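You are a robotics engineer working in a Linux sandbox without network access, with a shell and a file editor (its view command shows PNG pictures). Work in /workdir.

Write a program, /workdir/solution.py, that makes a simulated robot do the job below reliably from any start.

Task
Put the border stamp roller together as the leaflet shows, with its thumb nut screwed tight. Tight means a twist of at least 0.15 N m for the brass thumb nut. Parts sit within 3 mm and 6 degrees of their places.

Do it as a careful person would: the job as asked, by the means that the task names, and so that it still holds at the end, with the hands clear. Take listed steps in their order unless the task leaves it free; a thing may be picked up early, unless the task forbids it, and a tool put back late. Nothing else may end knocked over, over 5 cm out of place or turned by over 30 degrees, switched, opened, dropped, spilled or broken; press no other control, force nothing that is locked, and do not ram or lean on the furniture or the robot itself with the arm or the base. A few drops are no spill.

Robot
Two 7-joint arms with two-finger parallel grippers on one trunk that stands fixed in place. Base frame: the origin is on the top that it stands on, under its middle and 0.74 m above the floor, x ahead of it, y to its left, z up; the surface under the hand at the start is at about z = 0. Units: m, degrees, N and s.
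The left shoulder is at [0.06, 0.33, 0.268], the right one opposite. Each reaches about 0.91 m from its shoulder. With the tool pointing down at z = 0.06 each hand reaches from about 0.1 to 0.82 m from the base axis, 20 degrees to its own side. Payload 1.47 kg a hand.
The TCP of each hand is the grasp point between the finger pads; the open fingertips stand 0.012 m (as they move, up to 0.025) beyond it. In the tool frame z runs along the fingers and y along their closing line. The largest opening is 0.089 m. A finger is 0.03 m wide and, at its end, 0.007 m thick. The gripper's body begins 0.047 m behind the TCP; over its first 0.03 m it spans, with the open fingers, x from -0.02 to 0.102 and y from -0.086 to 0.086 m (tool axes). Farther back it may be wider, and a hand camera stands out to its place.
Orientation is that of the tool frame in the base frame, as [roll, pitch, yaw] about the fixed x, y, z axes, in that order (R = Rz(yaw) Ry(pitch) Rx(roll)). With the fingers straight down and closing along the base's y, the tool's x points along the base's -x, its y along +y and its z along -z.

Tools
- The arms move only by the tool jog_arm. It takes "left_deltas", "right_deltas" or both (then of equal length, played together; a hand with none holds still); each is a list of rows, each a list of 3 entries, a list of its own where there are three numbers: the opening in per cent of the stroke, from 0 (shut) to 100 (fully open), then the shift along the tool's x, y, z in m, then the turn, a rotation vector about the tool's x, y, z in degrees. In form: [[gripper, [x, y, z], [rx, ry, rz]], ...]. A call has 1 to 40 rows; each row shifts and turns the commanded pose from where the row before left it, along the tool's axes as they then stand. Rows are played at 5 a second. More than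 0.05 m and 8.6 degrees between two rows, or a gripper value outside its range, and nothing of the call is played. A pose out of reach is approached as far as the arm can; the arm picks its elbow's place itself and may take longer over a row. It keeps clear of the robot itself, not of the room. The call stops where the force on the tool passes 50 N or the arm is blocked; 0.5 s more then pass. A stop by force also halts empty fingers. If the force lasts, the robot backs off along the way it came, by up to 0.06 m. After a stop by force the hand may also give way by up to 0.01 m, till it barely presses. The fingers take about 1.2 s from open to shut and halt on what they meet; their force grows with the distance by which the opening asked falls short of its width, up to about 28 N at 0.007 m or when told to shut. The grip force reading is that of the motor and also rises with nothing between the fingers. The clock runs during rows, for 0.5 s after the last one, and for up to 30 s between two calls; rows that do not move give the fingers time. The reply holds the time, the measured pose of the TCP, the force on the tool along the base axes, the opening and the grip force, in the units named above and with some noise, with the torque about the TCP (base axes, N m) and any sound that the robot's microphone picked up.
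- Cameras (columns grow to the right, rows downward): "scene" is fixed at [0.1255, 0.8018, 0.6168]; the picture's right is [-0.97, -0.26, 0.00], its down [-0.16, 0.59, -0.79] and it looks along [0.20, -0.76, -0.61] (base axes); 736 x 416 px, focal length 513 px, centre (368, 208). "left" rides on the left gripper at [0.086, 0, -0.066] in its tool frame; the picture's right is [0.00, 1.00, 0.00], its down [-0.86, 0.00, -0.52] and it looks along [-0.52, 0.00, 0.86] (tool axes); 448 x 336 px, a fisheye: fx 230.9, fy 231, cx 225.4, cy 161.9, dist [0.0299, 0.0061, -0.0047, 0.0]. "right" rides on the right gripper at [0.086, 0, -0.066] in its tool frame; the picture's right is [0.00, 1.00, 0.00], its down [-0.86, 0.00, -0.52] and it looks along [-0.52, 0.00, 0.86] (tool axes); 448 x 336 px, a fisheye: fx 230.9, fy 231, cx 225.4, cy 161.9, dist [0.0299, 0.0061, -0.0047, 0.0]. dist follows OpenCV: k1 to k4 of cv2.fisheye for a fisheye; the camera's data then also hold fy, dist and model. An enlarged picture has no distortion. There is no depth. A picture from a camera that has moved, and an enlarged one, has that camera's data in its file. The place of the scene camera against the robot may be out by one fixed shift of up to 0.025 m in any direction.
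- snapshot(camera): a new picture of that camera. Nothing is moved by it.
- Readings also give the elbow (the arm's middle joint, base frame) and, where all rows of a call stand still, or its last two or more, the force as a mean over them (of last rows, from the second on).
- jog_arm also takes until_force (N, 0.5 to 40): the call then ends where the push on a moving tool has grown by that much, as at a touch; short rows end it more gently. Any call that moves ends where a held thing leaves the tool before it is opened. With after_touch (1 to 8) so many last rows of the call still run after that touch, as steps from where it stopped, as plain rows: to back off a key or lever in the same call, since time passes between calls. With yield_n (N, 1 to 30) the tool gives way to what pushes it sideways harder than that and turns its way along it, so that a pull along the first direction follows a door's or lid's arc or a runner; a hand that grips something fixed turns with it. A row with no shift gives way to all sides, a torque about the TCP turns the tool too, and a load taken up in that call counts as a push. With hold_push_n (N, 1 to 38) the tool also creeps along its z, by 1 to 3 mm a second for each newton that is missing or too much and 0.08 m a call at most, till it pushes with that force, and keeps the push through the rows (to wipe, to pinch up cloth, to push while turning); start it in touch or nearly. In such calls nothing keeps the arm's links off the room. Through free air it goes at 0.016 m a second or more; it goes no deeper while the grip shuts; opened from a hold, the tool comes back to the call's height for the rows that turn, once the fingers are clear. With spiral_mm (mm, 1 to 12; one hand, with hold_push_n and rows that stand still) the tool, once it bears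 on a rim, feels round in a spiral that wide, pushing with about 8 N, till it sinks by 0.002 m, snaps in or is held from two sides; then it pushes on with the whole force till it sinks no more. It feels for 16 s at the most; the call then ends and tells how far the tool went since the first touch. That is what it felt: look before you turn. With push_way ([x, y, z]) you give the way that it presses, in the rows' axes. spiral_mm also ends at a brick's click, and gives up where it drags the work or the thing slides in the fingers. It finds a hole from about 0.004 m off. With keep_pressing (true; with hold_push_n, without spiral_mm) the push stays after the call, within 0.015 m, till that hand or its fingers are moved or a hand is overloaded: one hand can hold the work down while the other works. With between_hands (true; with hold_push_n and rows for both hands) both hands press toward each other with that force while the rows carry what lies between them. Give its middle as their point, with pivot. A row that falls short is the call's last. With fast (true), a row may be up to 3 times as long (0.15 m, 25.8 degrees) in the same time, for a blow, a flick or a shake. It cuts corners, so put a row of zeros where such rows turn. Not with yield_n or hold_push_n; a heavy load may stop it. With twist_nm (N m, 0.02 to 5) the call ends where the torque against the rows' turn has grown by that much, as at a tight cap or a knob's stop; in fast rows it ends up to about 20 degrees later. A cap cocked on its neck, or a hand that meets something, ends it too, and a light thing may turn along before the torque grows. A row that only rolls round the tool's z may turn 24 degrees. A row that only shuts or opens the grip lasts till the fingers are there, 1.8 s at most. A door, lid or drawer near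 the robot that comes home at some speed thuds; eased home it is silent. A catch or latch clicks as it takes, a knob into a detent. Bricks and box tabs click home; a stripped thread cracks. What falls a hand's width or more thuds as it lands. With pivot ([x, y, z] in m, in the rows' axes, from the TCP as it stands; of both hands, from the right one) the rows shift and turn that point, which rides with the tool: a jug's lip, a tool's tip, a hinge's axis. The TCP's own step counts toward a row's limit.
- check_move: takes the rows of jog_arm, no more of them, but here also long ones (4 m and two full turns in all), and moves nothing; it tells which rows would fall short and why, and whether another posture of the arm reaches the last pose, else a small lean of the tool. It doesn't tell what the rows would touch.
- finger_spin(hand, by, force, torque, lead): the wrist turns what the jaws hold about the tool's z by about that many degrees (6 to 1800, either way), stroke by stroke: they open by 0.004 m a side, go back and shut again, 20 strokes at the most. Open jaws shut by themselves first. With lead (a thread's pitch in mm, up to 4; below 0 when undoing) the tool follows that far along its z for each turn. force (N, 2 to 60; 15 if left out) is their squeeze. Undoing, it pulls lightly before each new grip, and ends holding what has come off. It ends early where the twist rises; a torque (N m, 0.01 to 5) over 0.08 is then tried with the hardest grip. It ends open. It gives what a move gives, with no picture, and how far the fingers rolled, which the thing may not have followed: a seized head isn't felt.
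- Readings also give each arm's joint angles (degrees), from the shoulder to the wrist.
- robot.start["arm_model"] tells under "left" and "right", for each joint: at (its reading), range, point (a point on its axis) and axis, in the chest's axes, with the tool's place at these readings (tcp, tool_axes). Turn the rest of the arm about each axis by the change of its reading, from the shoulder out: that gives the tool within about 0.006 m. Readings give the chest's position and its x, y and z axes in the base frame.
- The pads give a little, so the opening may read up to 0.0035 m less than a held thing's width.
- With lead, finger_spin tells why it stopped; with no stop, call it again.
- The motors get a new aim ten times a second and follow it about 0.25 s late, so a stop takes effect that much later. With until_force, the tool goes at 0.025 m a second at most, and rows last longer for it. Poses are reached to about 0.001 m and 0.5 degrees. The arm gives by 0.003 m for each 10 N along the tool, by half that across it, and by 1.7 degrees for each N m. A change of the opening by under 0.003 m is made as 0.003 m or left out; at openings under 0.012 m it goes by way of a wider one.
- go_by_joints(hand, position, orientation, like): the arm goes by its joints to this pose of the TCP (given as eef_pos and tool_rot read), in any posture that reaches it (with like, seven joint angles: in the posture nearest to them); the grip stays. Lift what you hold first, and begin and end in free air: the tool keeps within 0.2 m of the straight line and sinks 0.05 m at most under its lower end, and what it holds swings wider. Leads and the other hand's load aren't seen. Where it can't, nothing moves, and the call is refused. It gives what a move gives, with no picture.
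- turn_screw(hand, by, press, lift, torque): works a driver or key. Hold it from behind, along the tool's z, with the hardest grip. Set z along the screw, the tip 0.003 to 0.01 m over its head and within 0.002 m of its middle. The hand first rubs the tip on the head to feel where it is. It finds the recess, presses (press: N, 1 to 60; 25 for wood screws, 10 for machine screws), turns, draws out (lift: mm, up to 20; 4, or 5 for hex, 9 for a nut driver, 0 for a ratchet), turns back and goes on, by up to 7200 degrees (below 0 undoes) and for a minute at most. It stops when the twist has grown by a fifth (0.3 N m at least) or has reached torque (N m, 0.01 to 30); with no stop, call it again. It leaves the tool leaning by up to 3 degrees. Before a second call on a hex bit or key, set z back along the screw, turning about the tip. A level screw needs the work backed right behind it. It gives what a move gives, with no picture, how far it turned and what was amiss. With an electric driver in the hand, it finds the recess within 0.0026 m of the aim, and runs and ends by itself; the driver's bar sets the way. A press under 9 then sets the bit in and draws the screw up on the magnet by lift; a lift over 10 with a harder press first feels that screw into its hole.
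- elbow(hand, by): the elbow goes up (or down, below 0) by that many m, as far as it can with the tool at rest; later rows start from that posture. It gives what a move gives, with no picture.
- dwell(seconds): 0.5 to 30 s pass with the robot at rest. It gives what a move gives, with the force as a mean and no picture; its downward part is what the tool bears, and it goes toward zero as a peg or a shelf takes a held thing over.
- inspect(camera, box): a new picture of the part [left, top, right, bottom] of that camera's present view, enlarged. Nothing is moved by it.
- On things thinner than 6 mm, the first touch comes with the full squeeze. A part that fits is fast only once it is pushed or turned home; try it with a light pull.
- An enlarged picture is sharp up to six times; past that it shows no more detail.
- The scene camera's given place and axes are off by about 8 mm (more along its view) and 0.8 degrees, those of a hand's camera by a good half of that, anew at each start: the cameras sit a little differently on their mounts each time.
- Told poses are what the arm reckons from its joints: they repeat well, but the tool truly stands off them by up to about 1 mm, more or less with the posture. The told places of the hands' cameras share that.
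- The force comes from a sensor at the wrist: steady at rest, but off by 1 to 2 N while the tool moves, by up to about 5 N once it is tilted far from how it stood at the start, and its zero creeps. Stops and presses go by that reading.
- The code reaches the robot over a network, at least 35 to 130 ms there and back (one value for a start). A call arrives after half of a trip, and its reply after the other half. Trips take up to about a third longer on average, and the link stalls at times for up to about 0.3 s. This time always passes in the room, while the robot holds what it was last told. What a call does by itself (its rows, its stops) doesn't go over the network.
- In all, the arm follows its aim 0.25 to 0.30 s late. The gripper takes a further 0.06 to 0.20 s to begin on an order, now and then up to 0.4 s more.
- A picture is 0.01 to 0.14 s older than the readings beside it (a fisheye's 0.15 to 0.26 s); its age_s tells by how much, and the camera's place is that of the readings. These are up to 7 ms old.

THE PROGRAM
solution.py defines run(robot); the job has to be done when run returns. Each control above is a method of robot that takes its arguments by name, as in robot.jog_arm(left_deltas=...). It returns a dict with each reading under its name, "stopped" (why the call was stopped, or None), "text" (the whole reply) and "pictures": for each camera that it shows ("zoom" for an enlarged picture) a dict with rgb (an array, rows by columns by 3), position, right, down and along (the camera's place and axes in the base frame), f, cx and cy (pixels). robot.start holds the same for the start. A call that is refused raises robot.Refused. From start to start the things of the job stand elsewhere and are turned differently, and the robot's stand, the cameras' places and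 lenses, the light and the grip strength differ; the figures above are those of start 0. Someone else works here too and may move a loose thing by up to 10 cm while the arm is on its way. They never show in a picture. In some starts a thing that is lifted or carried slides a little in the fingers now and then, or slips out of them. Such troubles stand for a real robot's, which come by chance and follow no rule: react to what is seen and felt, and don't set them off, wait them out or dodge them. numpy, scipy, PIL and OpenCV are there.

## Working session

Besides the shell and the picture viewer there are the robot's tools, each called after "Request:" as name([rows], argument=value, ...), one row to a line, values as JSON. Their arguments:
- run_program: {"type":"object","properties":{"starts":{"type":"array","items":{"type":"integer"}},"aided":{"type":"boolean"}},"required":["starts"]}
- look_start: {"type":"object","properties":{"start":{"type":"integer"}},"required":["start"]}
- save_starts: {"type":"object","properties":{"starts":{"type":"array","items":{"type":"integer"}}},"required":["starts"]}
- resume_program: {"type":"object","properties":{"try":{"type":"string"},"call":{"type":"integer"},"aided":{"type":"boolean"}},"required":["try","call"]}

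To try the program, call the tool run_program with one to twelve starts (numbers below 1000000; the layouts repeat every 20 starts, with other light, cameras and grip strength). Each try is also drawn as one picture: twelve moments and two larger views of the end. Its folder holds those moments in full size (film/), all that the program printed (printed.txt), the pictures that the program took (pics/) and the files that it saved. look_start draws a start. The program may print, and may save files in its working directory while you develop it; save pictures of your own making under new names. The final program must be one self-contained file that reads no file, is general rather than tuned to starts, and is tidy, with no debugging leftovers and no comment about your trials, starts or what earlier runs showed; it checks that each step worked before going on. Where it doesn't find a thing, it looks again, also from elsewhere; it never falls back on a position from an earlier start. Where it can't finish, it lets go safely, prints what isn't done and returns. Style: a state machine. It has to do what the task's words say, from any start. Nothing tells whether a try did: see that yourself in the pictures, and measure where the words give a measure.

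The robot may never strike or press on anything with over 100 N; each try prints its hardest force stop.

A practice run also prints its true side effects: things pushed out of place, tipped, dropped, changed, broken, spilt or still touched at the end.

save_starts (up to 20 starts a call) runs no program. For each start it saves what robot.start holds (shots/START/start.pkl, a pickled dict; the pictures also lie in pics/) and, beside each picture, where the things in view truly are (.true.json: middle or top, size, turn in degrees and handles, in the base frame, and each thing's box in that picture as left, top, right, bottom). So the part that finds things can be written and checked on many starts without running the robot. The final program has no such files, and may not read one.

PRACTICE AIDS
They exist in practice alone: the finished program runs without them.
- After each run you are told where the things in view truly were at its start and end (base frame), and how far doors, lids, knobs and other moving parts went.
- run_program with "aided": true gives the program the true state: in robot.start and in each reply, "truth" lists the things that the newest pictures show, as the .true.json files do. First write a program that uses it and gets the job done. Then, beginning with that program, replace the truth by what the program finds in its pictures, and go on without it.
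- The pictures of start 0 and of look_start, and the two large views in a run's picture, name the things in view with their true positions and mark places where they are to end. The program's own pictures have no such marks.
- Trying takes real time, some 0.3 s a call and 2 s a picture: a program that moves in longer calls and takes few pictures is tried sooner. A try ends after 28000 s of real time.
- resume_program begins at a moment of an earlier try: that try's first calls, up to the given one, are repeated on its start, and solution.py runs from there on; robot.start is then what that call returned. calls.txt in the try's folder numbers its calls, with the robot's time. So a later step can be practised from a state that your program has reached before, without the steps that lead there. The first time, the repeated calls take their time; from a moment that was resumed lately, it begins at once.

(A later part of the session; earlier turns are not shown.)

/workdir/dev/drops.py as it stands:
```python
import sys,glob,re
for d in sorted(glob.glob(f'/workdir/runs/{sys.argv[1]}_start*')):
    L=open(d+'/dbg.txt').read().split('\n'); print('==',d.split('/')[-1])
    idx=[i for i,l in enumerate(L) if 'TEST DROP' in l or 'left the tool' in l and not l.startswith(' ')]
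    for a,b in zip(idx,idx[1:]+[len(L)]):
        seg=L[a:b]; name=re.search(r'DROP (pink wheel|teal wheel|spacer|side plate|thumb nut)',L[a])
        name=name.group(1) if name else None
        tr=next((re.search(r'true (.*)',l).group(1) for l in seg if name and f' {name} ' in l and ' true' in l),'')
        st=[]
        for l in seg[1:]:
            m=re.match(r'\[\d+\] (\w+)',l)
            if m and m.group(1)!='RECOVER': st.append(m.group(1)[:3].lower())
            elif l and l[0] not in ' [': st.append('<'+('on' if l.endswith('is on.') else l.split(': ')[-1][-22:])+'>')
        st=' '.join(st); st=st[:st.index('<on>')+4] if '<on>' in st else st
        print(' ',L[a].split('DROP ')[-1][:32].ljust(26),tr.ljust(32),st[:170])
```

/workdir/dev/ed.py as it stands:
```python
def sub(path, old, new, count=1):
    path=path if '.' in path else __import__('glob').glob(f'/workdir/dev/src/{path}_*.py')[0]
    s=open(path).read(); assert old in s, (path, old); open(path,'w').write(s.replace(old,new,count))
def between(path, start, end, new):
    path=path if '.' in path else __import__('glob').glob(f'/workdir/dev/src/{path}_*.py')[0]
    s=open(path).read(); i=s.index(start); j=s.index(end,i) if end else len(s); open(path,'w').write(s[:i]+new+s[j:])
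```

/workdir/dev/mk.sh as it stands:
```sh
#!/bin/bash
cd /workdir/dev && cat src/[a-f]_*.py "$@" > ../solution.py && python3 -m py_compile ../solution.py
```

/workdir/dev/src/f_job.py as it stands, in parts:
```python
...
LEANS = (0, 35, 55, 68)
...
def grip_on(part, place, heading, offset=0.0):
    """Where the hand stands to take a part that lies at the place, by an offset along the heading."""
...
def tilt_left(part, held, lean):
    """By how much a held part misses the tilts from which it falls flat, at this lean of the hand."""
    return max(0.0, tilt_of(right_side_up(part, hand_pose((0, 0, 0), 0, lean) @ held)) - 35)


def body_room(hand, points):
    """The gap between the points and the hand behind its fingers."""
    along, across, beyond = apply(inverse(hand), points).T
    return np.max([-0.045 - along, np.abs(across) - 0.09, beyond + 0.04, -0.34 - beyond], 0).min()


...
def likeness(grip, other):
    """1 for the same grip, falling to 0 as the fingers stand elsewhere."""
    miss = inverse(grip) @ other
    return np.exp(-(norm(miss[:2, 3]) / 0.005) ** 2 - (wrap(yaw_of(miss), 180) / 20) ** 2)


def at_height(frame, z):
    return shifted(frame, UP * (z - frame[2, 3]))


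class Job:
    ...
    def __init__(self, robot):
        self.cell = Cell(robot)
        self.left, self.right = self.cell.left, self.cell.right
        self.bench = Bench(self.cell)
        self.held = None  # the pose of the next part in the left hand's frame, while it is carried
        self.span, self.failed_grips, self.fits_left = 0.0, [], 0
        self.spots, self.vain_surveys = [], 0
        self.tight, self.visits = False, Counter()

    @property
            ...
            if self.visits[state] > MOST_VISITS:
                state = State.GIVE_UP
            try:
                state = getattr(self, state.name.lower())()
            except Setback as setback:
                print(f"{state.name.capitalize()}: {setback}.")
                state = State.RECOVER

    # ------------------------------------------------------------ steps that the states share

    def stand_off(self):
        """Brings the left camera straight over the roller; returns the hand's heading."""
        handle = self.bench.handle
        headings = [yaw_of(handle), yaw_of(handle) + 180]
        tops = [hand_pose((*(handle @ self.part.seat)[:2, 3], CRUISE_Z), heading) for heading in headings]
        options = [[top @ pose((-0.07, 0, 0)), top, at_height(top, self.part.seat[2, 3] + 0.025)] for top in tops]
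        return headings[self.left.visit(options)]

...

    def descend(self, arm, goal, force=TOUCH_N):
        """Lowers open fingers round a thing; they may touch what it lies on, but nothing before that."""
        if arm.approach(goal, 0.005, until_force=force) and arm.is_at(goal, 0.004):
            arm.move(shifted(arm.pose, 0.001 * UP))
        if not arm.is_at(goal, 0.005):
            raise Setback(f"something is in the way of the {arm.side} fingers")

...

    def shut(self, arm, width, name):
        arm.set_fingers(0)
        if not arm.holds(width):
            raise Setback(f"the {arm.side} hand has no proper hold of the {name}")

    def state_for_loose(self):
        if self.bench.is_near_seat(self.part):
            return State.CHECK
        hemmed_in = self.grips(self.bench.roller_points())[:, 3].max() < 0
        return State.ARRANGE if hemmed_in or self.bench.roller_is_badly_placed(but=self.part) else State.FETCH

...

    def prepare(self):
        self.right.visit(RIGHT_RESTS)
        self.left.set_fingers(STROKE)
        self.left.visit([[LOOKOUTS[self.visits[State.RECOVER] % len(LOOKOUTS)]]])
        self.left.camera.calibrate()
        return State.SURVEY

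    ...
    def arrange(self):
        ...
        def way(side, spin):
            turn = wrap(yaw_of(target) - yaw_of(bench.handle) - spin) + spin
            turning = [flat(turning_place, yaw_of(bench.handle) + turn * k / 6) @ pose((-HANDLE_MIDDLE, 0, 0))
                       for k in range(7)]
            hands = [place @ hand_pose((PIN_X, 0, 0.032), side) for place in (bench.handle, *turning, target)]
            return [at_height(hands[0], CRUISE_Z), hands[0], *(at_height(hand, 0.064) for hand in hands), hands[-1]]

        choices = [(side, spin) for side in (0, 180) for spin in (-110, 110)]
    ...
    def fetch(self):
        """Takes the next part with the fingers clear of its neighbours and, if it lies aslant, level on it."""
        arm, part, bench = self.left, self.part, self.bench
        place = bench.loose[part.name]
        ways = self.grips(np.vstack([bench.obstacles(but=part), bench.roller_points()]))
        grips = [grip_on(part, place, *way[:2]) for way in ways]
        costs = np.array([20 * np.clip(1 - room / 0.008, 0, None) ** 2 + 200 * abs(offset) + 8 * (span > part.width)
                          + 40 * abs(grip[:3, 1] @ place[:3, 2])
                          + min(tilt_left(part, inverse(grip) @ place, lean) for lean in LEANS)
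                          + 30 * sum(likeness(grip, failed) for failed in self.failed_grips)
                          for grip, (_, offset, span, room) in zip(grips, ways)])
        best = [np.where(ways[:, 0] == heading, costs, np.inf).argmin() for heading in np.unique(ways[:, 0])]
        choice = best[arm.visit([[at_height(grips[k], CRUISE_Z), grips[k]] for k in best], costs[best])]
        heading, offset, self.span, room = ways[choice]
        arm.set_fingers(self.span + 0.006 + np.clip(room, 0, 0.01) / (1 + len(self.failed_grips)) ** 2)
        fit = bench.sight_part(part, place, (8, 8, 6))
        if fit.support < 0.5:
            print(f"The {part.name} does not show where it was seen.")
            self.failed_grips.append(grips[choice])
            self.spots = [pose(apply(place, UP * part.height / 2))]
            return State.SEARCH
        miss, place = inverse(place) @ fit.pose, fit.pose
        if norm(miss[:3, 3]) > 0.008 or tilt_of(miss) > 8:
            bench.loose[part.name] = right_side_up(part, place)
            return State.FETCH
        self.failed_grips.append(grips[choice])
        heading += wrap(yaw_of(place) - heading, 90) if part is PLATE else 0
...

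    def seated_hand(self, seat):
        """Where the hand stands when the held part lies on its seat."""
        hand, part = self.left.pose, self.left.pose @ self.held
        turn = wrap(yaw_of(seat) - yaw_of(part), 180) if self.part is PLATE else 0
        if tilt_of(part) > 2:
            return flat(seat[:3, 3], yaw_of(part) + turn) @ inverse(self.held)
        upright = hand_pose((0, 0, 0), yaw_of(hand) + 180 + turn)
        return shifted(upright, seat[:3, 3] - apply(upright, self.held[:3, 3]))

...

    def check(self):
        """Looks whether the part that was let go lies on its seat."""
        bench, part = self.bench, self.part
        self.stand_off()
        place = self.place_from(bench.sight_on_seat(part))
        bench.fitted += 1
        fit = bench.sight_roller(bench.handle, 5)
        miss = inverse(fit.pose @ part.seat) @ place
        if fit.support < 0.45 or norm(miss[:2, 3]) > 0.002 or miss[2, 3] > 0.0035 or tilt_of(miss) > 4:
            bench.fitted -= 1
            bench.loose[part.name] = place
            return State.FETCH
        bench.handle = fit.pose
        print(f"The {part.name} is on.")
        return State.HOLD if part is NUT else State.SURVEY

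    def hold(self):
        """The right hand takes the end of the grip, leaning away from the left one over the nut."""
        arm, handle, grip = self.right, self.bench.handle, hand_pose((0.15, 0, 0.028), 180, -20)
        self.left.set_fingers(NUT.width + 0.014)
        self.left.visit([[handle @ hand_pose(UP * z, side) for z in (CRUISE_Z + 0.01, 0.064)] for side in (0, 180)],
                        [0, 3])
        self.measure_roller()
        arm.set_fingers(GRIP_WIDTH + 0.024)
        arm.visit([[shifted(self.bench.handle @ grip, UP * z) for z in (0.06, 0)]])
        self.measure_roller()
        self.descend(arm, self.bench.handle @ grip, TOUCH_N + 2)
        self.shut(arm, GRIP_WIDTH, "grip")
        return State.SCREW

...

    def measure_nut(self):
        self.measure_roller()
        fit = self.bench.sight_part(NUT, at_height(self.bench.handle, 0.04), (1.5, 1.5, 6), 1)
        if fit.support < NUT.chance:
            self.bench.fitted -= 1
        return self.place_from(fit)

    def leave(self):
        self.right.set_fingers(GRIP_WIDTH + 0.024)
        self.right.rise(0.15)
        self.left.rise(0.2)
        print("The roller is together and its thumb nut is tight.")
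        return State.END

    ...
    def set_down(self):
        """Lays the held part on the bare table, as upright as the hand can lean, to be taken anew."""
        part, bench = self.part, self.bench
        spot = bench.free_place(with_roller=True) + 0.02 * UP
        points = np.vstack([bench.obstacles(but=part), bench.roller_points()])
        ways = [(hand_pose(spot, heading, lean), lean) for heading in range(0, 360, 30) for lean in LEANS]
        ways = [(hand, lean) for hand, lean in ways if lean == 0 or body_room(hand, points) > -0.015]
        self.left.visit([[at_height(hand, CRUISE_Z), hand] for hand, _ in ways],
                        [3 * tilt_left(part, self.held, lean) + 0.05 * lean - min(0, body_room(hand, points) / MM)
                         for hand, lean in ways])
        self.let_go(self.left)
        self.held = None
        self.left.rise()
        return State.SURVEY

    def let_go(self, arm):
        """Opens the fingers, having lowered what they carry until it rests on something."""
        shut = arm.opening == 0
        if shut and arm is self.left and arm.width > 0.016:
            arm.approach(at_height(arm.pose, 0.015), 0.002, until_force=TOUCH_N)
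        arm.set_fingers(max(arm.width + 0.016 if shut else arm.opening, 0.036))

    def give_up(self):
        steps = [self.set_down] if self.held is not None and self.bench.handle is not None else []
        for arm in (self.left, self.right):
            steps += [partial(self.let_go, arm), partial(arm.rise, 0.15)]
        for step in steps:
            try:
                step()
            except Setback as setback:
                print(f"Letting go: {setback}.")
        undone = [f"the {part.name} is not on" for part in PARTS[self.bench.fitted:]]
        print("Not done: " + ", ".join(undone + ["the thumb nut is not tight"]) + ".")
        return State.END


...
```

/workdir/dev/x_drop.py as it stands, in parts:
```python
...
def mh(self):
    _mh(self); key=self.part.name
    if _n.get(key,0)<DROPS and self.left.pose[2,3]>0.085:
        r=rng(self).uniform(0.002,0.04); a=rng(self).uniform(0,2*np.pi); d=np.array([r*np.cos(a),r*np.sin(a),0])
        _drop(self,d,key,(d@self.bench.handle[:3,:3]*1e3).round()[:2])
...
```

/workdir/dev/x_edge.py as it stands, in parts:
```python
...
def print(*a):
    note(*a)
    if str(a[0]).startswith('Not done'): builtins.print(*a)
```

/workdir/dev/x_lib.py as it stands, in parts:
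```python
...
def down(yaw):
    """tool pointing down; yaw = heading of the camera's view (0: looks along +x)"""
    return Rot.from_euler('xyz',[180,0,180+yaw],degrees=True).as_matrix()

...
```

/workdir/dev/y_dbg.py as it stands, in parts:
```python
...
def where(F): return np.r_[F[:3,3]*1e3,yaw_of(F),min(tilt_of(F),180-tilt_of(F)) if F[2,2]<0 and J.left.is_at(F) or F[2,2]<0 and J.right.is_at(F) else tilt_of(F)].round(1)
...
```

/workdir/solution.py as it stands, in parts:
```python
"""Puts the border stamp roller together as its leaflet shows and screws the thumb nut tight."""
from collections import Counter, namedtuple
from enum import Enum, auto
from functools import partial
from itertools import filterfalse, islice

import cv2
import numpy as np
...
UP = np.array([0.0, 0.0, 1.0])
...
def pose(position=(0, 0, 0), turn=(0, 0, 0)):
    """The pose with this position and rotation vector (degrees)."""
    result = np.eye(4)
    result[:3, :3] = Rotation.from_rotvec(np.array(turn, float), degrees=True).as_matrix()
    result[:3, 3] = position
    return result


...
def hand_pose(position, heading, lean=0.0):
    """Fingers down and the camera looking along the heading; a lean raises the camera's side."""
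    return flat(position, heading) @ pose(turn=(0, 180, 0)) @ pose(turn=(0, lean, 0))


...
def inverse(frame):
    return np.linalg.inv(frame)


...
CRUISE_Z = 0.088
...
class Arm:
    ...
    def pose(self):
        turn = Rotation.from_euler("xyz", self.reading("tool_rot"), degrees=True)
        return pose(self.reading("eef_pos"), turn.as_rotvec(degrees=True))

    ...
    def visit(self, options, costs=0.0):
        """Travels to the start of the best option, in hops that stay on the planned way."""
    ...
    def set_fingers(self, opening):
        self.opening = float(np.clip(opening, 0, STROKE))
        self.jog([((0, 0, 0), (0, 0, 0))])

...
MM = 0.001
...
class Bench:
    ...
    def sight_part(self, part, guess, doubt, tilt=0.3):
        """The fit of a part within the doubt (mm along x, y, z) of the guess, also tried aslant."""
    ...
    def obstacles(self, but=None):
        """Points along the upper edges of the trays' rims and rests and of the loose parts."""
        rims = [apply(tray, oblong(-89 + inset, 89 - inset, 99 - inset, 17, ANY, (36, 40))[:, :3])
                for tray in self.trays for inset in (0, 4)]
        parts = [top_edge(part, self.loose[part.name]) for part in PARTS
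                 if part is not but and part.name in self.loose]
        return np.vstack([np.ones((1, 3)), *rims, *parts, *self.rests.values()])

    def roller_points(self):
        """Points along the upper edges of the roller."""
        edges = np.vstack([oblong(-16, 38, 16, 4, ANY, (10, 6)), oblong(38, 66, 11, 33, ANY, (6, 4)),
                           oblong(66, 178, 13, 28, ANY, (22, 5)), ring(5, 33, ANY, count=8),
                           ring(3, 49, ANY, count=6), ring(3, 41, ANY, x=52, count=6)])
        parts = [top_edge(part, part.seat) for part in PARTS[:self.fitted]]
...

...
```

```bash
cd /workdir/dev; cat > e12.py <<'E'
from ed import *
sub('f','''        options = [[top @ pose((-0.07, 0, 0)), top, at_height(top, self.part.seat[2, 3] + 0.025)] for top in tops]
''','''        low = self.part.seat[2, 3] + 0.025
        options = [[top @ pose((-0.07, 0, 0)), top, at_height(top, low)] for top in tops]
''')
sub('f','''            return [at_height(hands[0], CRUISE_Z), hands[0], *(at_height(hand, 0.064) for hand in hands), hands[-1]]
''','''            lifted = [at_height(hand, 0.064) for hand in hands]
            return [at_height(hands[0], CRUISE_Z), hands[0], *lifted, hands[-1]]
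''')
sub('f','''    def shut(self, arm, width, name):''','''    def grip_cost(self, grip, offset, span, room):
        """Grows for fingers that are hemmed in, off the middle, aslant on the part or where they failed."""
        part, place = self.part, self.bench.loose[self.part.name]
        return (20 * max(0, 1 - room / 0.008) ** 2 + 200 * abs(offset) + 8 * (span > part.width)
                + 40 * abs(grip[:3, 1] @ place[:3, 2])
                + min(tilt_left(part, inverse(grip) @ place, lean) for lean in LEANS)
                + 30 * sum(likeness(grip, failed) for failed in self.failed_grips))

    def hover(self):
        """Brings the open left hand over the best grip of the next part; returns that grip and its way."""
        part, bench = self.part, self.bench
        ways = self.grips(np.vstack([bench.obstacles(but=part), bench.roller_points()]))
        grips = [grip_on(part, bench.loose[part.name], *way[:2]) for way in ways]
        costs = np.array([self.grip_cost(grip, *way[1:]) for grip, way in zip(grips, ways)])
        best = [np.where(ways[:, 0] == heading, costs, np.inf).argmin() for heading in np.unique(ways[:, 0])]
        choice = best[self.left.visit([[at_height(grips[k], CRUISE_Z), grips[k]] for k in best], costs[best])]
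        heading, offset, self.span, room = ways[choice]
        self.left.set_fingers(self.span + 0.006 + np.clip(room, 0, 0.01) / (1 + len(self.failed_grips)) ** 2)
        return grips[choice], heading, offset

    def shut(self, arm, width, name):''')
between('f','        """Takes the next part with','        fit = bench.sight_part(part, place, (8, 8, 6))','''        """Measures the next part from close by and lifts it."""
        arm, part, bench = self.left, self.part, self.bench
        place = bench.loose[part.name]
        planned, heading, offset = self.hover()
''')
sub('f','self.failed_grips.append(grips[choice])','self.failed_grips.append(planned)',2)
sub('f','''        self.left.visit([[handle @ hand_pose(UP * z, side) for z in (CRUISE_Z + 0.01, 0.064)] for side in (0, 180)],
                        [0, 3])
''','''        self.left.visit([[handle @ hand_pose(UP * z, side) for z in (CRUISE_Z + 0.01, 0.064)]
                         for side in (0, 180)], [0, 3])
''')
sub('f','''        self.left.visit([[at_height(hand, CRUISE_Z), hand] for hand, _ in ways],
                        [3 * tilt_left(part, self.held, lean) + 0.05 * lean - min(0, body_room(hand, points) / MM)
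                         for hand, lean in ways])
''','''        costs = [3 * tilt_left(part, self.held, lean) + 0.05 * lean - min(0, body_room(hand, points) / MM)
                 for hand, lean in ways]
        self.left.visit([[at_height(hand, CRUISE_Z), hand] for hand, _ in ways], costs)
''')
sub('f','''        self.span, self.failed_grips, self.fits_left = 0.0, [], 0
        self.spots, self.vain_surveys = [], 0
        self.tight, self.visits = False, Counter()
''','''        self.span = 0.0  # its width between the fingers
        self.fits_left = 0  # how often it may still be tried on its seat before it is taken anew
        self.failed_grips = []  # the grips that were tried on it and have not lifted it
        self.spots = []  # where it is to be searched for
        self.vain_surveys, self.tight, self.visits = 0, False, Counter()
''')
sub('f','''    def prepare(self):
''','''    def prepare(self):
        """Takes the right arm out of the way and sets up the left hand's camera."""
''')
sub('f','''    def leave(self):
''','''    def leave(self):
        """Takes both hands clear of the finished roller."""
''')
sub('f','''    def give_up(self):
''','''    def give_up(self):
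        """Lays down what is held, takes the hands clear and tells what is left to do."""
''')
sub('f','''    def stand_off(self):''','''    def stand_off(self):''')
# helpers of single states go with the shared steps
s=open('src/f_job.py').read()
def cut(a,b):
    global s
    i=s.index(a); j=s.index(b,i); t=s[i:j]; s=s[:i]+s[j:]; return t
t=cut('    def seated_hand','    def check(self)'); n=cut('    def measure_nut','    def leave(self)'); l=cut('    def let_go','    def give_up')
s=s.replace('    def descend(self',n+'    def descend(self').replace('    def state_for_loose',t+l+'    def state_for_loose').replace('steps that the states share','the steps that the states are made of')
open('src/f_job.py','w').write(s)
sub('a','''"""Puts the border stamp roller together as its leaflet shows and screws the thumb nut tight."""
''','''"""Puts the border stamp roller together as its leaflet shows and screws the thumb nut tight.

The leaflet's order is: pink wheel, spacer, teal wheel, side plate, thumb nut. The left hand finds
each part with its camera, by fitting the part's outline to enlarged pictures, and sets it onto the
handle's axle. The right hand holds the handle while the left one spins the nut down.
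"""
''')
E
python3 e12.py; ./mk.sh; awk 'length>110 {print FILENAME": "FNR": "$0}' src/*; cat > lint.py <<'E'
import ast,re,builtins,collections
src=open('/workdir/solution.py').read(); t=ast.parse(src)
names=collections.Counter(re.findall(r'[A-Za-z_]\w*',src))
for n in ast.walk(t):
    if isinstance(n,(ast.FunctionDef,ast.ClassDef)) and names[n.name]<2: print('unused def',n.name)
    if isinstance(n,ast.alias) and names[(n.asname or n.name)]<2: print('unused import',n.name)
    if isinstance(n,ast.FunctionDef):
        st={x.id for x in ast.walk(n) if isinstance(x,ast.Name) and isinstance(x.ctx,ast.Store)}|{a.arg for a in n.args.args}
        ld={x.id for x in ast.walk(n) if isinstance(x,ast.Name) and isinstance(x.ctx,ast.Load)}
        if st-ld-{'_','self'}: print('unused local',n.name,st-ld)
allst={x.id for x in ast.walk(t) if isinstance(x,ast.Name) and isinstance(x.ctx,ast.Store)}
allld={x.id for x in ast.walk(t) if isinstance(x,ast.Name) and isinstance(x.ctx,ast.Load)}
print('stored, never loaded',allst-allld)
defs={n.name for n in ast.walk(t) if isinstance(n,(ast.FunctionDef,ast.ClassDef))}|{(n.asname or n.name) for n in ast.walk(t) if isinstance(n,ast.alias)}|{n.arg for n in ast.walk(t) if isinstance(n,ast.arg)}|{n.name for n in ast.walk(t) if isinstance(n,ast.ExceptHandler)}
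print('undefined',allld-allst-defs-set(dir(builtins)))
at={x.attr for x in ast.walk(t) if isinstance(x,ast.Attribute) and isinstance(x.ctx,ast.Store)}; al={x.attr for x in ast.walk(t) if isinstance(x,ast.Attribute) and isinstance(x.ctx,ast.Load)}
print('attr never read',at-al)
own={x.attr for x in ast.walk(t) if isinstance(x,ast.Attribute) and re.fullmatch(r'self|arm|bench|plan|view|self\.(left|right|bench|cell|camera|chain|arm)',ast.unparse(x.value))}
print('attr unknown',own-at-defs-allst)
E
python3 lint.py
```

```text
unused local finger_outline {'eye'}
unused local wheel_outline {'eye'}
unused local plate_outline {'eye'}
unused def prepare
unused def survey
unused def arrange
unused def fetch
unused def check
unused def screw
unused def leave
unused def recover
unused def give_up
stored, never loaded {'SEARCH', 'LEAVE', 'GIVE_UP', 'FIT', 'FETCH', 'PREPARE', 'SCREW', 'CHECK', 'HOLD', 'END', 'CELL', 'ARRANGE', 'RECOVER', '_', 'BORDER', 'SURVEY', 'SET_DOWN'}
undefined set()
attr never read set()
attr unknown set()
```

```bash
cd /workdir/dev; sed -e 's/r=rng(self).uniform(0.002,0.04);/r=rng(self).uniform(0.002,0.04) if _n.get(key,0)==0 else rng(self).uniform(0,0.0015);/' -e '/^Job.hold=/d' x_drop.py > x_drop2.py; ./mk.sh y_dbg.py x_drop2.py
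```

```text
(no output)
```

Request:
run_program(starts=[86,87,88,89,90,91], aided=true)

```text
start 86: the program ran to its end; ended at 1160 s after 937 calls; force stops 0; side effects: none; picture: runs/027_start86/film.png
truly, at the start (base frame, m): roller handle middle [0.337, 0.193, 0.025], turned -153.0 degrees; pink stamp wheel middle [0.41, 0.341, 0.012], turned -99.0 degrees; black spacer middle [0.248, -0.066, 0.017], turned -69.0 degrees; teal stamp wheel middle [0.336, 0.399, 0.011], turned -99.0 degrees; steel side plate middle [0.336, -0.069, 0.016], turned -69.0 degrees; brass thumb nut middle [0.274, -0.131, 0.013], turned -69.0 degrees; roller leaflet middle [0.6, 0.158, 0.133], turned -89.0 degrees; stamp wheel tray middle [0.372, 0.373, 0.008], turned -99.0 degrees; roller fittings tray middle [0.294, -0.086, 0.009], turned -69.0 degrees
truly, at the end (base frame, m): roller handle middle [0.337, 0.152, 0.025], turned -45.0 degrees; pink stamp wheel middle [0.28, 0.21, 0.01], turned 69.0 degrees; teal stamp wheel middle [0.28, 0.21, 0.027], turned 42.0 degrees; steel side plate middle [0.299, 0.191, 0.035], turned 135.0 degrees; brass thumb nut middle [0.293, 0.189, 0.044], turned -103.0 degrees; roller fittings tray middle [0.294, -0.086, 0.009], turned -69.0 degrees; stamp wheel tray middle [0.372, 0.373, 0.008], turned -99.0 degrees; roller leaflet middle [0.6, 0.158, 0.133], turned -89.0 degrees
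Not done: the thumb nut is not on, the thumb nut is not tight.

start 87: the program ran to its end; ended at 1500 s after 1154 calls; force stops 0; side effects: none; picture: runs/027_start87/film.png
truly, at the start (base frame, m): roller handle middle [0.228, 0.053, 0.025], turned 25.0 degrees; pink stamp wheel middle [0.354, 0.273, 0.012], turned -100.0 degrees; black spacer middle [0.264, -0.135, 0.017], turned -89.0 degrees; teal stamp wheel middle [0.281, 0.331, 0.011], turned -100.0 degrees; steel side plate middle [0.345, -0.17, 0.016], turned -89.0 degrees; brass thumb nut middle [0.265, -0.205, 0.013], turned -89.0 degrees; roller leaflet middle [0.547, 0.112, 0.133], turned -91.0 degrees; roller fittings tray middle [0.3, -0.17, 0.009], turned -89.0 degrees; stamp wheel tray middle [0.317, 0.305, 0.008], turned -100.0 degrees
truly, at the end (base frame, m): roller handle middle [0.356, 0.064, 0.025], turned -70.0 degrees; pink stamp wheel middle [0.329, 0.141, 0.01], turned 81.0 degrees; teal stamp wheel middle [0.329, 0.141, 0.027], turned -127.0 degrees; steel side plate middle [0.337, 0.116, 0.035], turned -70.0 degrees; brass thumb nut middle [0.329, 0.141, 0.044], turned 134.0 degrees; roller leaflet middle [0.547, 0.112, 0.133], turned -91.0 degrees; roller fittings tray middle [0.3, -0.17, 0.009], turned -89.0 degrees; stamp wheel tray middle [0.317, 0.305, 0.008], turned -100.0 degrees

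start 88: the program ran to its end; ended at 1073 s after 911 calls; force stops 0; side effects: none; picture: runs/027_start88/film.png
truly, at the start (base frame, m): roller handle middle [0.351, 0.114, 0.025], turned 17.0 degrees; pink stamp wheel middle [0.399, 0.338, 0.012], turned -101.0 degrees; black spacer middle [0.252, -0.085, 0.017], turned -120.0 degrees; teal stamp wheel middle [0.327, 0.397, 0.011], turned -101.0 degrees; steel side plate middle [0.304, -0.155, 0.016], turned -120.0 degrees; brass thumb nut middle [0.218, -0.145, 0.013], turned -120.0 degrees; roller leaflet middle [0.596, 0.148, 0.133], turned -90.0 degrees; stamp wheel tray middle [0.362, 0.37, 0.008], turned -101.0 degrees; roller fittings tray middle [0.265, -0.132, 0.009], turned -120.0 degrees
truly, at the end (base frame, m): roller handle middle [0.342, 0.119, 0.025], turned -50.0 degrees; pink stamp wheel middle [0.289, 0.181, 0.01], turned 119.0 degrees; teal stamp wheel middle [0.29, 0.181, 0.027], turned -116.0 degrees; steel side plate middle [0.297, -0.121, 0.017], turned -121.0 degrees; brass thumb nut middle [0.218, -0.145, 0.013], turned -120.0 degrees; roller leaflet middle [0.596, 0.148, 0.133], turned -90.0 degrees; stamp wheel tray middle [0.362, 0.37, 0.008], turned -101.0 degrees; roller fittings tray middle [0.265, -0.132, 0.009], turned -120.0 degrees
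Not done: the side plate is not on, the thumb nut is not on, the thumb nut is not tight.

start 89: the program ran to its end; ended at 1204 s after 952 calls; force stops 0; side effects: none; picture: runs/027_start89/film.png
truly, at the start (base frame, m): roller handle middle [0.323, 0.201, 0.025], turned 33.0 degrees; pink stamp wheel middle [0.385, 0.397, 0.012], turned -91.0 degrees; black spacer middle [0.246, -0.023, 0.017], turned -99.0 degrees; teal stamp wheel middle [0.303, 0.443, 0.011], turned -91.0 degrees; steel side plate middle [0.319, -0.07, 0.016], turned -99.0 degrees; brass thumb nut middle [0.235, -0.092, 0.013], turned -99.0 degrees; roller fittings tray middle [0.275, -0.063, 0.009], turned -99.0 degrees; stamp wheel tray middle [0.343, 0.423, 0.008], turned -91.0 degrees; roller leaflet middle [0.607, 0.166, 0.133], turned -89.0 degrees; iron type holder middle [0.34, 0.64, 0.011], turned -90.0 degrees
truly, at the end (base frame, m): roller handle middle [0.338, 0.163, 0.025], turned -45.0 degrees; pink stamp wheel middle [0.28, 0.22, 0.01], turned 22.0 degrees; teal stamp wheel middle [0.281, 0.22, 0.027], turned 135.0 degrees; steel side plate middle [0.299, 0.201, 0.035], turned -46.0 degrees; brass thumb nut middle [0.25, 0.242, 0.007], turned 167.0 degrees; stamp wheel tray middle [0.343, 0.423, 0.008], turned -91.0 degrees; roller fittings tray middle [0.275, -0.063, 0.009], turned -99.0 degrees; roller leaflet middle [0.607, 0.166, 0.133], turned -89.0 degrees; iron type holder middle [0.34, 0.64, 0.011], turned -90.0 degrees
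Not done: the thumb nut is not on, the thumb nut is not tight.

start 90: the program ran to its end; ended at 1695 s after 1164 calls; force stops 0; side effects: none; picture: runs/027_start90/film.png
truly, at the start (base frame, m): roller handle middle [0.316, 0.087, 0.025], turned -29.0 degrees; pink stamp wheel middle [0.365, 0.274, 0.012], turned -90.0 degrees; black spacer middle [0.284, -0.097, 0.017], turned -82.0 degrees; teal stamp wheel middle [0.283, 0.319, 0.011], turned -90.0 degrees; steel side plate middle [0.368, -0.12, 0.016], turned -82.0 degrees; brass thumb nut middle [0.294, -0.166, 0.013], turned -82.0 degrees; roller fittings tray middle [0.324, -0.127, 0.009], turned -82.0 degrees; roller leaflet middle [0.555, 0.074, 0.133], turned -91.0 degrees; stamp wheel tray middle [0.323, 0.299, 0.008], turned -90.0 degrees
truly, at the end (base frame, m): roller handle middle [0.245, 0.071, 0.025], turned -79.0 degrees; pink stamp wheel middle [0.23, 0.151, 0.01], turned 100.0 degrees; teal stamp wheel middle [0.23, 0.15, 0.027], turned -71.0 degrees; steel side plate middle [0.235, 0.125, 0.035], turned 101.0 degrees; brass thumb nut middle [0.23, 0.15, 0.044], turned 4.0 degrees; roller fittings tray middle [0.324, -0.126, 0.009], turned -82.0 degrees; stamp wheel tray middle [0.323, 0.299, 0.008], turned -90.0 degrees; roller leaflet middle [0.555, 0.074, 0.133], turned -91.0 degrees

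start 91: the program ran to its end; ended at 524 s after 455 calls; force stops 0; side effects: none; picture: runs/027_start91/film.png
truly, at the start (base frame, m): roller handle middle [0.27, 0.128, 0.025], turned -167.0 degrees; pink stamp wheel middle [0.314, 0.341, 0.012], turned -75.0 degrees; black spacer middle [0.201, -0.112, 0.017], turned -56.0 degrees; teal stamp wheel middle [0.223, 0.364, 0.011], turned -75.0 degrees; steel side plate middle [0.287, -0.097, 0.016], turned -56.0 degrees; brass thumb nut middle [0.24, -0.17, 0.013], turned -56.0 degrees; roller leaflet middle [0.5, 0.14, 0.133], turned -90.0 degrees; roller fittings tray middle [0.25, -0.122, 0.009], turned -56.0 degrees; stamp wheel tray middle [0.267, 0.355, 0.008], turned -75.0 degrees
truly, at the end (base frame, m): roller handle middle [0.295, 0.126, 0.025], turned -65.0 degrees; pink stamp wheel middle [0.26, 0.2, 0.01], turned -62.0 degrees; black spacer middle [0.191, 0.33, 0.009], turned 126.0 degrees; teal stamp wheel middle [0.223, 0.364, 0.011], turned -75.0 degrees; steel side plate middle [0.287, -0.097, 0.016], turned -56.0 degrees; brass thumb nut middle [0.24, -0.17, 0.013], turned -56.0 degrees; stamp wheel tray middle [0.267, 0.355, 0.008], turned -75.0 degrees; iron type holder middle [0.24, 0.64, 0.011], turned -90.0 degrees; roller leaflet middle [0.5, 0.14, 0.133], turned -90.0 degrees
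Not done: the spacer is not on, the teal wheel is not on, the side plate is not on, the thumb nut is not on, the thumb nut is not tight.
```

```bash
cd /workdir/dev; python3 drops.py 027 | cut -c1-230
```

```text
== 027_start86
  pink wheel tray 5.         [406. 338.   6.] -99.0 0         sur fet fit
  pink wheel [ 15. -27.].    [258. 166.   0.] 154.0 0         sur fet fit
  pink wheel [ 0. -1.].      [280. 210.   4.] 69.0 0          sur che <on>
  spacer tray 51.            [255. -18.  11.] -64.0 33        sur fet set sur fet fit
  spacer [-11. -11.].        [205. 205.   0.] -112.0 0        sur fet fit
  spacer [-1.  1.].          [280. 210.  16.] 143.0 0         sur che <on>
  teal wheel tray 0.         [337. 398.   6.] -99.0 0         sur fet fit
  teal wheel [23. 11.].      [352. 243.   0.] 115.0 180       sur fet fit
  teal wheel [ 0. -0.].      [280. 210.  22.] 13.0 180        sur che <on>
  side plate tray 2.         [335. -69.  14.] -71.0 0         sur fet set sur fet fit
  side plate [10.  9.].      [335. 240.   0.] 140.0 180       sur fet fit
  side plate [1. 1.].        [333. 210.   0.] -63.0 180       sur fet set sur fet fit che <on>
  thumb nut tray 31.         [ 275. -100.    6.] -69.0 0      sur fet fit
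  thumb nut [24. -6.].       [293. 189.  37.] -103.0 0        sur <is not in plain sight.> sea sur <is not in plain sight.> sea sur <is not in plain sight.> sea sur <is not in plain sight.> sea sur <is not in plain sight.> giv <hu
== 027_start87
  pink wheel tray 13.        [347. 263.   6.] -99.0 0         sur fet fit
  pink wheel [ 21. -11.].    [153.  76.   0.] 5.0 180         sur fet fit
  pink wheel [-0. -0.].      [249. 130.   4.] 98.0 180        sur che <on>
  spacer tray 6.             [263. -97.   6.] 95.0 180        sur fet fit
  spacer [-3.  1.].          [274. 109.  22.] -6.0 113        sur <is not in plain sight.> sea arr sur <is not in plain sight.> sea fet set sur fet fit
  spacer [1. 1.].            [330. 140.  16.] 121.0 180       sur che <on>
  teal wheel tray 48.        [292. 284.   6.] -102.0 0        sur fet fit
  teal wheel [7. 1.].        [410.  86.   0.] 120.0 0         sur fet fit
  teal wheel [-1. -0.].      [330. 140.  22.] -126.0 0        sur che <on>
  side plate tray 69.        [341. -92.  14.] -89.0 12        sur fet set sur fet fit
  side plate [ 6. -5.].      [268.  78.   0.] -34.0 0         sur fet fit
  side plate [-1.  1.].      [385. 140.   0.] -49.0 0         sur fet fit che <on>
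  thumb nut tray 59.         [ 276. -146.    8.] -100.0 17    sur fet set sur fet fit
  thumb nut [-3.  4.].       [388. 166.   0.] -165.0 180      sur <is not in plain sight.> sea fet set sur <is not in plain sight.> sea fet set sur fet fit
  thumb nut [0. 1.].         [418. 172.   0.] -175.0 180      sur <is not in plain sight.> sea fet set sur <is not in plain sight.> sea fet set sur fet fit che <on>
== 027_start88
  pink wheel tray 31.        [382. 312.   6.] -103.0 0        sur fet fit
  pink wheel [ 36. -16.].    [194.   9.   0.] 139.0 180       sur fet fit
  pink wheel [ 1. -0.].      [260. 130.   4.] 124.0 180       sur che <on>
  spacer tray 21.            [254. -65.   6.] -118.0 0        sur fet fit
  spacer [39.  4.].          [279. 116.  16.] -30.0 180       sur fet fit
  spacer [1. 1.].            [278. 565.   8.] -101.0 90       sur <is not in plain sight.> sea arr sur <is not in plain sight.> sea fet set sur fet fit che <on>
  teal wheel tray 89.        [315. 316.  11.] -111.0 12       sur fet set sur fet fit
  teal wheel [-3. 39.].      [319. 209.  10.] 139.0 23        sur fet set sur fet fit
  teal wheel [-1. -1.].      [290. 181.  22.] -116.0 0        sur che <on>
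  side plate tray 30.        [ 297. -121.   15.] -121.0 90    sur fet <how where it was seen.> sea sur <is not in plain sight.> sea fet <posture for the place.> sur fet <how where it was seen.> sea sur <is not in plain sight.> sea
== 027_start89
  pink wheel tray 97.        [336. 303.   0.] -91.0 0         sur fet fit
  pink wheel [ 4. 22.].      [335. 259.   0.] 116.0 180       sur fet fit
  pink wheel [ 0. -1.].      [280. 220.   4.] 22.0 180        sur che <on>
  spacer tray 4.             [250.   5.   6.] 57.0 180        sur fet fit
  spacer [-34.   8.].        [248. 278.   0.] 107.0 0         sur fet fit
  spacer [-1.  1.].          [280. 220.  16.] 24.0 0          sur che <on>
  teal wheel tray 78.        [295. 366.   6.] -88.0 0         sur fet fit
  teal wheel [ 12. -11.].    [238. 128.   0.] 150.0 180       sur fet fit
  teal wheel [ 0. -0.].      [280. 220.  22.] 135.0 180       sur che <on>
  side plate tray 13.        [317. -57.  14.] -97.0 0         sur fet fit
  side plate [-29.  -6.].    [255. 189.   0.] 135.0 180       sur fet set sur fet fit
  side plate [-0.  0.].      [299. 201.  33.] -46.0 180       sur che <on>
  thumb nut tray 56.         [242. -38.   8.] -86.0 17        sur fet set sur fet fit
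  thumb nut [-12.  33.].     [319. 227.   0.] -10.0 0         sur fet fit
  thumb nut [ 0. -1.].       [250. 242.   0.] 167.0 180       sur fet <how where it was seen.> sea sur <is not in plain sight.> sea fet <y of the left fingers.> sur <is not in plain sight.> sea fet < there; nothing moved.> sur fet
== 027_start90
  pink wheel tray 4.         [361. 273.   6.] -85.0 0         sur fet fit
  pink wheel [-3. 28.].      [245. 156.  20.] 161.0 73        sur <is not in plain sight.> sea fet set sur fet fit
  pink wheel [-1. -1.].      [240. 141.   4.] 140.0 0         sur che <on>
  spacer tray 62.            [274. -32.   0.] -76.0 0         sur fet fit
  spacer [ -3. -25.].        [195. 122.   0.] 86.0 180        sur fet fit
  spacer [-1. -1.].          [240. 142.  30.] -94.0 160       sur fet set sur fet fit che <on>
  teal wheel tray 89.        [263. 234.  12.] -93.0 13        sur fet set sur fet fit
  teal wheel [12.  2.].      [320. 155.   0.] 28.0 0          sur fet fit
  teal wheel [-1.  1.].      [239. 140.  22.] -29.0 0         sur che <on>
  Fetch: the left hand did not arr                                  sur fet set sur fet
  side plate tray 44.        [215.  90.   0.] 4.0 0           sur fet
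  Fetch: the left hand did not arr                                  sur fet
  Fetch: the left hand did not arr                                  sur fet fit
  side plate [24. 28.].      [305. 124.   0.] -52.0 0         sur arr sur fet fit
  side plate [-1. -1.].      [235. 125.  33.] 100.0 0         sur fet <how where it was seen.> sea sur che <on>
  thumb nut tray 56.         [ 276. -145.    6.] 59.0 180     sur <is not in plain sight.> sea fet fit
  thumb nut [-2.  9.].       [286. 162.   4.] -84.0 90        sur <is not in plain sight.> sea fet set sur <is not in plain sight.> sea fet set sur <is not in plain sight.> sea fet set sur fet
  Fetch: the left hand did not arr                                  sur fet fit
  thumb nut [-1. -0.].       [230. 150.  43.] 38.0 0          sur che <on>
== 027_start91
  pink wheel tray 17.        [283. 381.   6.] -74.0 0         sur fet fit
  pink wheel [24. 24.].      [311. 242.   0.] 103.0 180       sur fet fit
  pink wheel [-1.  1.].      [260. 200.   4.] -62.0 180       sur che <on>
  spacer tray 17.            [205. -92.   6.] -60.0 0         sur fet fit
  spacer [-2. 23.].          [279. 215.  16.] 160.0 0         sur fet fit
  spacer [0. 0.].            [191. 330.   6.] 126.0 0         sur fet <y of the left fingers.> sur fet <y of the left fingers.> sur fet <y of the left fingers.> sur fet <y of the left fingers.> sur fet <y of the left fingers.> giv
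```

```bash
cd /workdir/runs; tail -62 027_start91/dbg.txt | grep -v 'tray\|side plate\|thumb nut\|teal wheel' | cut -c1-200 | head -40; echo; awk '/DROP thumb nut \[ 0. -1/{f=1} f' 027_start89/dbg.txt | grep -v ' tray \|nut 0.[0-4]' | cut -c1-220 | head -70
```

```text
[375] SURVEY fitted=1
    v133 roller 0.80 at [261.  202.3   0.5 -64.6   0. ] d [-1.6  1.9  0.  -0.6] 
    v134 spacer 0.84 at [191.2 330.7  10.3  -0.    0. ] d [ 1.2  2.7  2.3 -0. ]  true [191. 330.   6.] 126.0 0
    v135 spacer 0.85 at [191.2 330.9  10.   -0.    0.5] d [ 1.2  2.9  2.  -0. ]  true [191. 330.   6.] 126.0 0
[388] FETCH fitted=1
    v139 spacer 0.80 at [191.5 330.9   7.   -0.    0. ] d [ 0.3  0.2 -3.2  0. ]  true [191. 330.   6.] 126.0 0
    v140 spacer 0.83 at [191.8 331.    7.4  -0.    1.3] d [ 0.6  0.3 -2.9  0. ]  true [191. 330.   6.] 126.0 0
      [406] left jog_arm 12 {'until_force': 4.0} [192.6 330.8  40.8  15.    0.1] F [ 0.1 -0.2  1.8] Tz 0.01 w 28.4 stopped in row 12 (left hand): the force on the tool changed by as muc 
Fetch: something is in the way of the left fingers.
[406] RECOVER fitted=1
[411] SURVEY fitted=1
    v143 roller 0.82 at [261.  201.8   0.6 -64.6   0. ] d [-1.2  1.7  0.1 -0.6] 
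    v144 spacer 0.86 at [191.  330.2   9.7  -0.    0. ] d [ 1.   2.2  1.7 -0. ]  true [191. 330.   6.] 126.0 0
    v145 spacer 0.86 at [191.1 330.3   9.5  -0.    0.6] d [ 1.1  2.3  1.5 -0. ]  true [191. 330.   6.] 126.0 0
[421] FETCH fitted=1
    v149 spacer 0.78 at [191.8 330.3   7.    0.    0. ] d [ 0.7  0.  -2.6  0. ]  true [191. 330.   6.] 126.0 0
    v150 spacer 0.78 at [192.  330.1   7.4   0.    0.8] d [ 1.  -0.1 -2.3  0. ]  true [191. 330.   6.] 126.0 0
      [441] left jog_arm 12 {'until_force': 4.0} [200.5 325.6  40.9 -29.9   0.1] F [-1.1  0.2  1.6] Tz 0.01 w 27.5 stopped in row 12 (left hand): the force on the tool changed by as muc 
Fetch: something is in the way of the left fingers.
[441] RECOVER fitted=1
[445] SURVEY fitted=1
    v153 roller 0.80 at [260.7 202.1   0.6 -64.6   0. ] d [-1.6  1.6  0.1 -0.6] 
    v154 spacer 0.83 at [190.8 330.3  10.3  -0.    0. ] d [ 0.8  2.3  2.3 -0. ]  true [191. 330.   6.] 126.0 0
    v155 spacer 0.83 at [190.8 330.6   9.9  -0.    0.5] d [ 0.8  2.6  1.9 -0. ]  true [191. 330.   6.] 126.0 0
[457] FETCH fitted=1
    v159 spacer 0.74 at [191.4 330.8   6.8  -0.    0. ] d [ 0.6  0.5 -3.4  0. ]  true [191. 330.   6.] 126.0 0
    v160 spacer 0.82 at [191.7 330.9   7.2  -0.    1.7] d [ 0.9  0.6 -3.   0. ]  true [191. 330.   6.] 126.0 0
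      [474] left jog_arm 12 {'until_force': 4.0} [201.8 333.6  40.8  15.2   0.3] F [0.1 0.1 2.3] Tz 0.0 w 28.1 stopped in row 12 (left hand): the force on the tool changed by as muc 
Fetch: something is in the way of the left fingers.
[474] RECOVER fitted=1
[479] SURVEY fitted=1
    v163 roller 0.80 at [260.6 201.7   0.5 -64.6   0. ] d [-1.2  1.3  0.  -0.6] 
    v164 spacer 0.85 at [190.7 330.1  10.   -0.    0. ] d [ 0.7  2.1  2.  -0. ]  true [191. 330.   6.] 126.0 0
    v165 spacer 0.85 at [190.7 330.3   9.7   0.    0.4] d [ 0.7  2.3  1.7 -0. ]  true [191. 330.   6.] 126.0 0
[494] FETCH fitted=1
    v169 spacer 0.73 at [191.4 330.9   6.8  -0.    0. ] d [ 0.6  0.8 -3.2  0. ]  true [191. 330.   6.] 126.0 0
    v170 spacer 0.78 at [191.7 331.1   7.2  -0.    1.4] d [ 0.9  1.  -2.8  0. ]  true [191. 330.   6.] 126.0 0
      [516] left jog_arm 12 {'until_force': 4.0} [194.5 332.7  41.   30.    0.1] F [-0.8 -0.2  1.9] Tz 0.02 w 27.5 stopped in row 12 (left hand): the force on the tool changed by as muc 
Fetch: something is in the way of the left fingers.
[516] RECOVER fitted=1

Fit: TEST DROP thumb nut [ 0. -1.].
[831] RECOVER fitted=4
[833] SURVEY fitted=4
    v245 roller 0.63 at [281.2 218.9   0.7 -45.6   0. ] d [-0.9 -5.6  0.2  2.4] 
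    v247 thumb nut 0.57 at [247.9 234.7   7.3  -4.6  14.2] d [-0.1  2.7 -0.7 -4.2]  true [250. 242.   0.] 167.0 180
    v256 thumb nut 0.66 at [250.4 240.8   2.5  -4.8   0. ] d [ 0.4  0.8 -5.5 -4.8]  true [250. 242.   0.] 167.0 180
    v257 thumb nut 0.65 at [250.3 240.7   3.6  -4.8   0.9] d [ 0.3  0.7 -4.4 -4.8]  true [250. 242.   0.] 167.0 180
[858] FETCH fitted=4
The thumb nut does not show where it was seen.
[869] SEARCH fitted=4
[877] SURVEY fitted=4
    v266 roller 0.67 at [280.1 219.1   0.6 -45.    0. ] d [-1.8 -6.3  0.1  3. ] 
The thumb nut is not in plain sight.
[908] SEARCH fitted=4
    v299 thumb nut 0.54 at [248.8 240.7  16.2 180.  178. ] d [-0.1  0.1  0.2  0. ]  true [250. 242.   0.] 167.0 180
    v302 thumb nut 0.53 at [249.8 241.3  15.3   1.2 174. ] d [-0.3  0.   1.4  0. ]  true [250. 242.   0.] 167.0 180
[961] FETCH fitted=4
    v303 thumb nut 0.77 at [ 249.5  241.8   14.7 -180.   179.4] d [-0.7  1.1  1.5  0. ]  true [250. 242.   0.] 167.0 180
      [983] left jog_arm 13 {'until_force': 4.0} [237.6 254.   42.4 135.   15.1] F [0.3 0.8 0.2] Tz -0.04 w 32.1  
Fetch: something is in the way of the left fingers.
[983] RECOVER fitted=4
[987] SURVEY fitted=4
    v306 roller 0.63 at [280.6 218.9   0.6 -45.6   0. ] d [-1.4 -6.1  0.1  2.4] 
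    v308 thumb nut 0.58 at [247.5 235.    7.1  -4.6  13.8] d [ 1.5  1.  -0.9 -4.2]  true [250. 242.   0.] 167.0 180
    v317 thumb nut 0.65 at [250.5 241.1   2.6  -4.6   0. ] d [-1.5 -0.9 -5.4 -4.6]  true [250. 242.   0.] 167.0 180
    v318 thumb nut 0.63 at [250.5 240.8   4.1  -4.2   1.3] d [-1.5 -1.2 -3.9 -4.2]  true [250. 242.   0.] 167.0 180
The thumb nut is not in plain sight.
[1014] SEARCH fitted=4
    v327 thumb nut 0.64 at [ 249.8  241.6   14.  -180.   177.4] d [-0.1  0.   0.2 -0. ]  true [250. 242.   0.] 167.0 180
    v328 thumb nut 0.63 at [249.7 241.6  14.3  60.7 176.8] d [ 0.1  0.1  0.5 -0. ]  true [250. 242.   0.] 167.0 180
    v329 thumb nut 0.65 at [249.7 241.5  14.2  -0.  178.6] d [ 0.1 -0.1  0.4 -0. ]  true [250. 242.   0.] 167.0 180
    v330 thumb nut 0.59 at [250.2 240.7  -3.7   0.    3. ] d [ 0.1  0.1 -0.3  0. ]  true [250. 242.   0.] 167.0 180
[1025] FETCH fitted=4
Fetch: go_by_joints was refused: it found no way there; nothing moved.
[1036] RECOVER fitted=4
[1039] SURVEY fitted=4
    v333 roller 0.62 at [280.8 219.    0.6 -45.6   0. ] d [-1.2 -5.9  0.1  2.4] 
    v335 thumb nut 0.56 at [247.6 235.    7.1  -4.5  13.8] d [-0.4  1.  -0.9 -4.2]  true [250. 242.   0.] 167.0 180
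    v344 thumb nut 0.67 at [250.4 240.7   2.5   9.3   0. ] d [ 0.4  0.7 -5.5  9.3]  true [250. 242.   0.] 167.0 180
    v345 thumb nut 0.66 at [250.4 240.5   3.7  -4.5   1.1] d [ 0.4  0.5 -4.3 -4.5]  true [250. 242.   0.] 167.0 180
[1061] FETCH fitted=4
The thumb nut does not show where it was seen.
[1080] SEARCH fitted=4
[1088] SURVEY fitted=4
    v354 roller 0.67 at [280.6 219.1   0.6 -45.1   0. ] d [-1.4 -6.   0.1  2.9] 
The thumb nut is not in plain sight.
[1124] SEARCH fitted=4
    v387 thumb nut 0.57 at [ 250.   241.4   14.2 -180.   177.3] d [-0.   0.1  0.1  0. ]  true [250. 242.   0.] 167.0 180
    v388 thumb nut 0.59 at [249.9 241.4  14.3  60.3 176.7] d [ 0.2 -0.1  0.4 -0. ]  true [250. 242.   0.] 167.0 180
[1177] FETCH fitted=4
    v391 thumb nut 0.77 at [250.1 241.8  12.9  60.4 177.9] d [ 0.5 -0.1  1.3  0. ]  true [250. 242.   0.] 167.0 180
      [1198] left jog_arm 13 {'until_force': 4.0} [233.8 245.1  85.1 165.2  15. ] F [0.3 0.4 0.5] Tz -0.01 w 30.8  
Fetch: something is in the way of the left fingers.
[1198] RECOVER fitted=4
[1202] GIVE_UP fitted=4
Letting go: the left hand did not arrive: out of reach.
Not done: the thumb nut is not on, the thumb nut is not tight.
```

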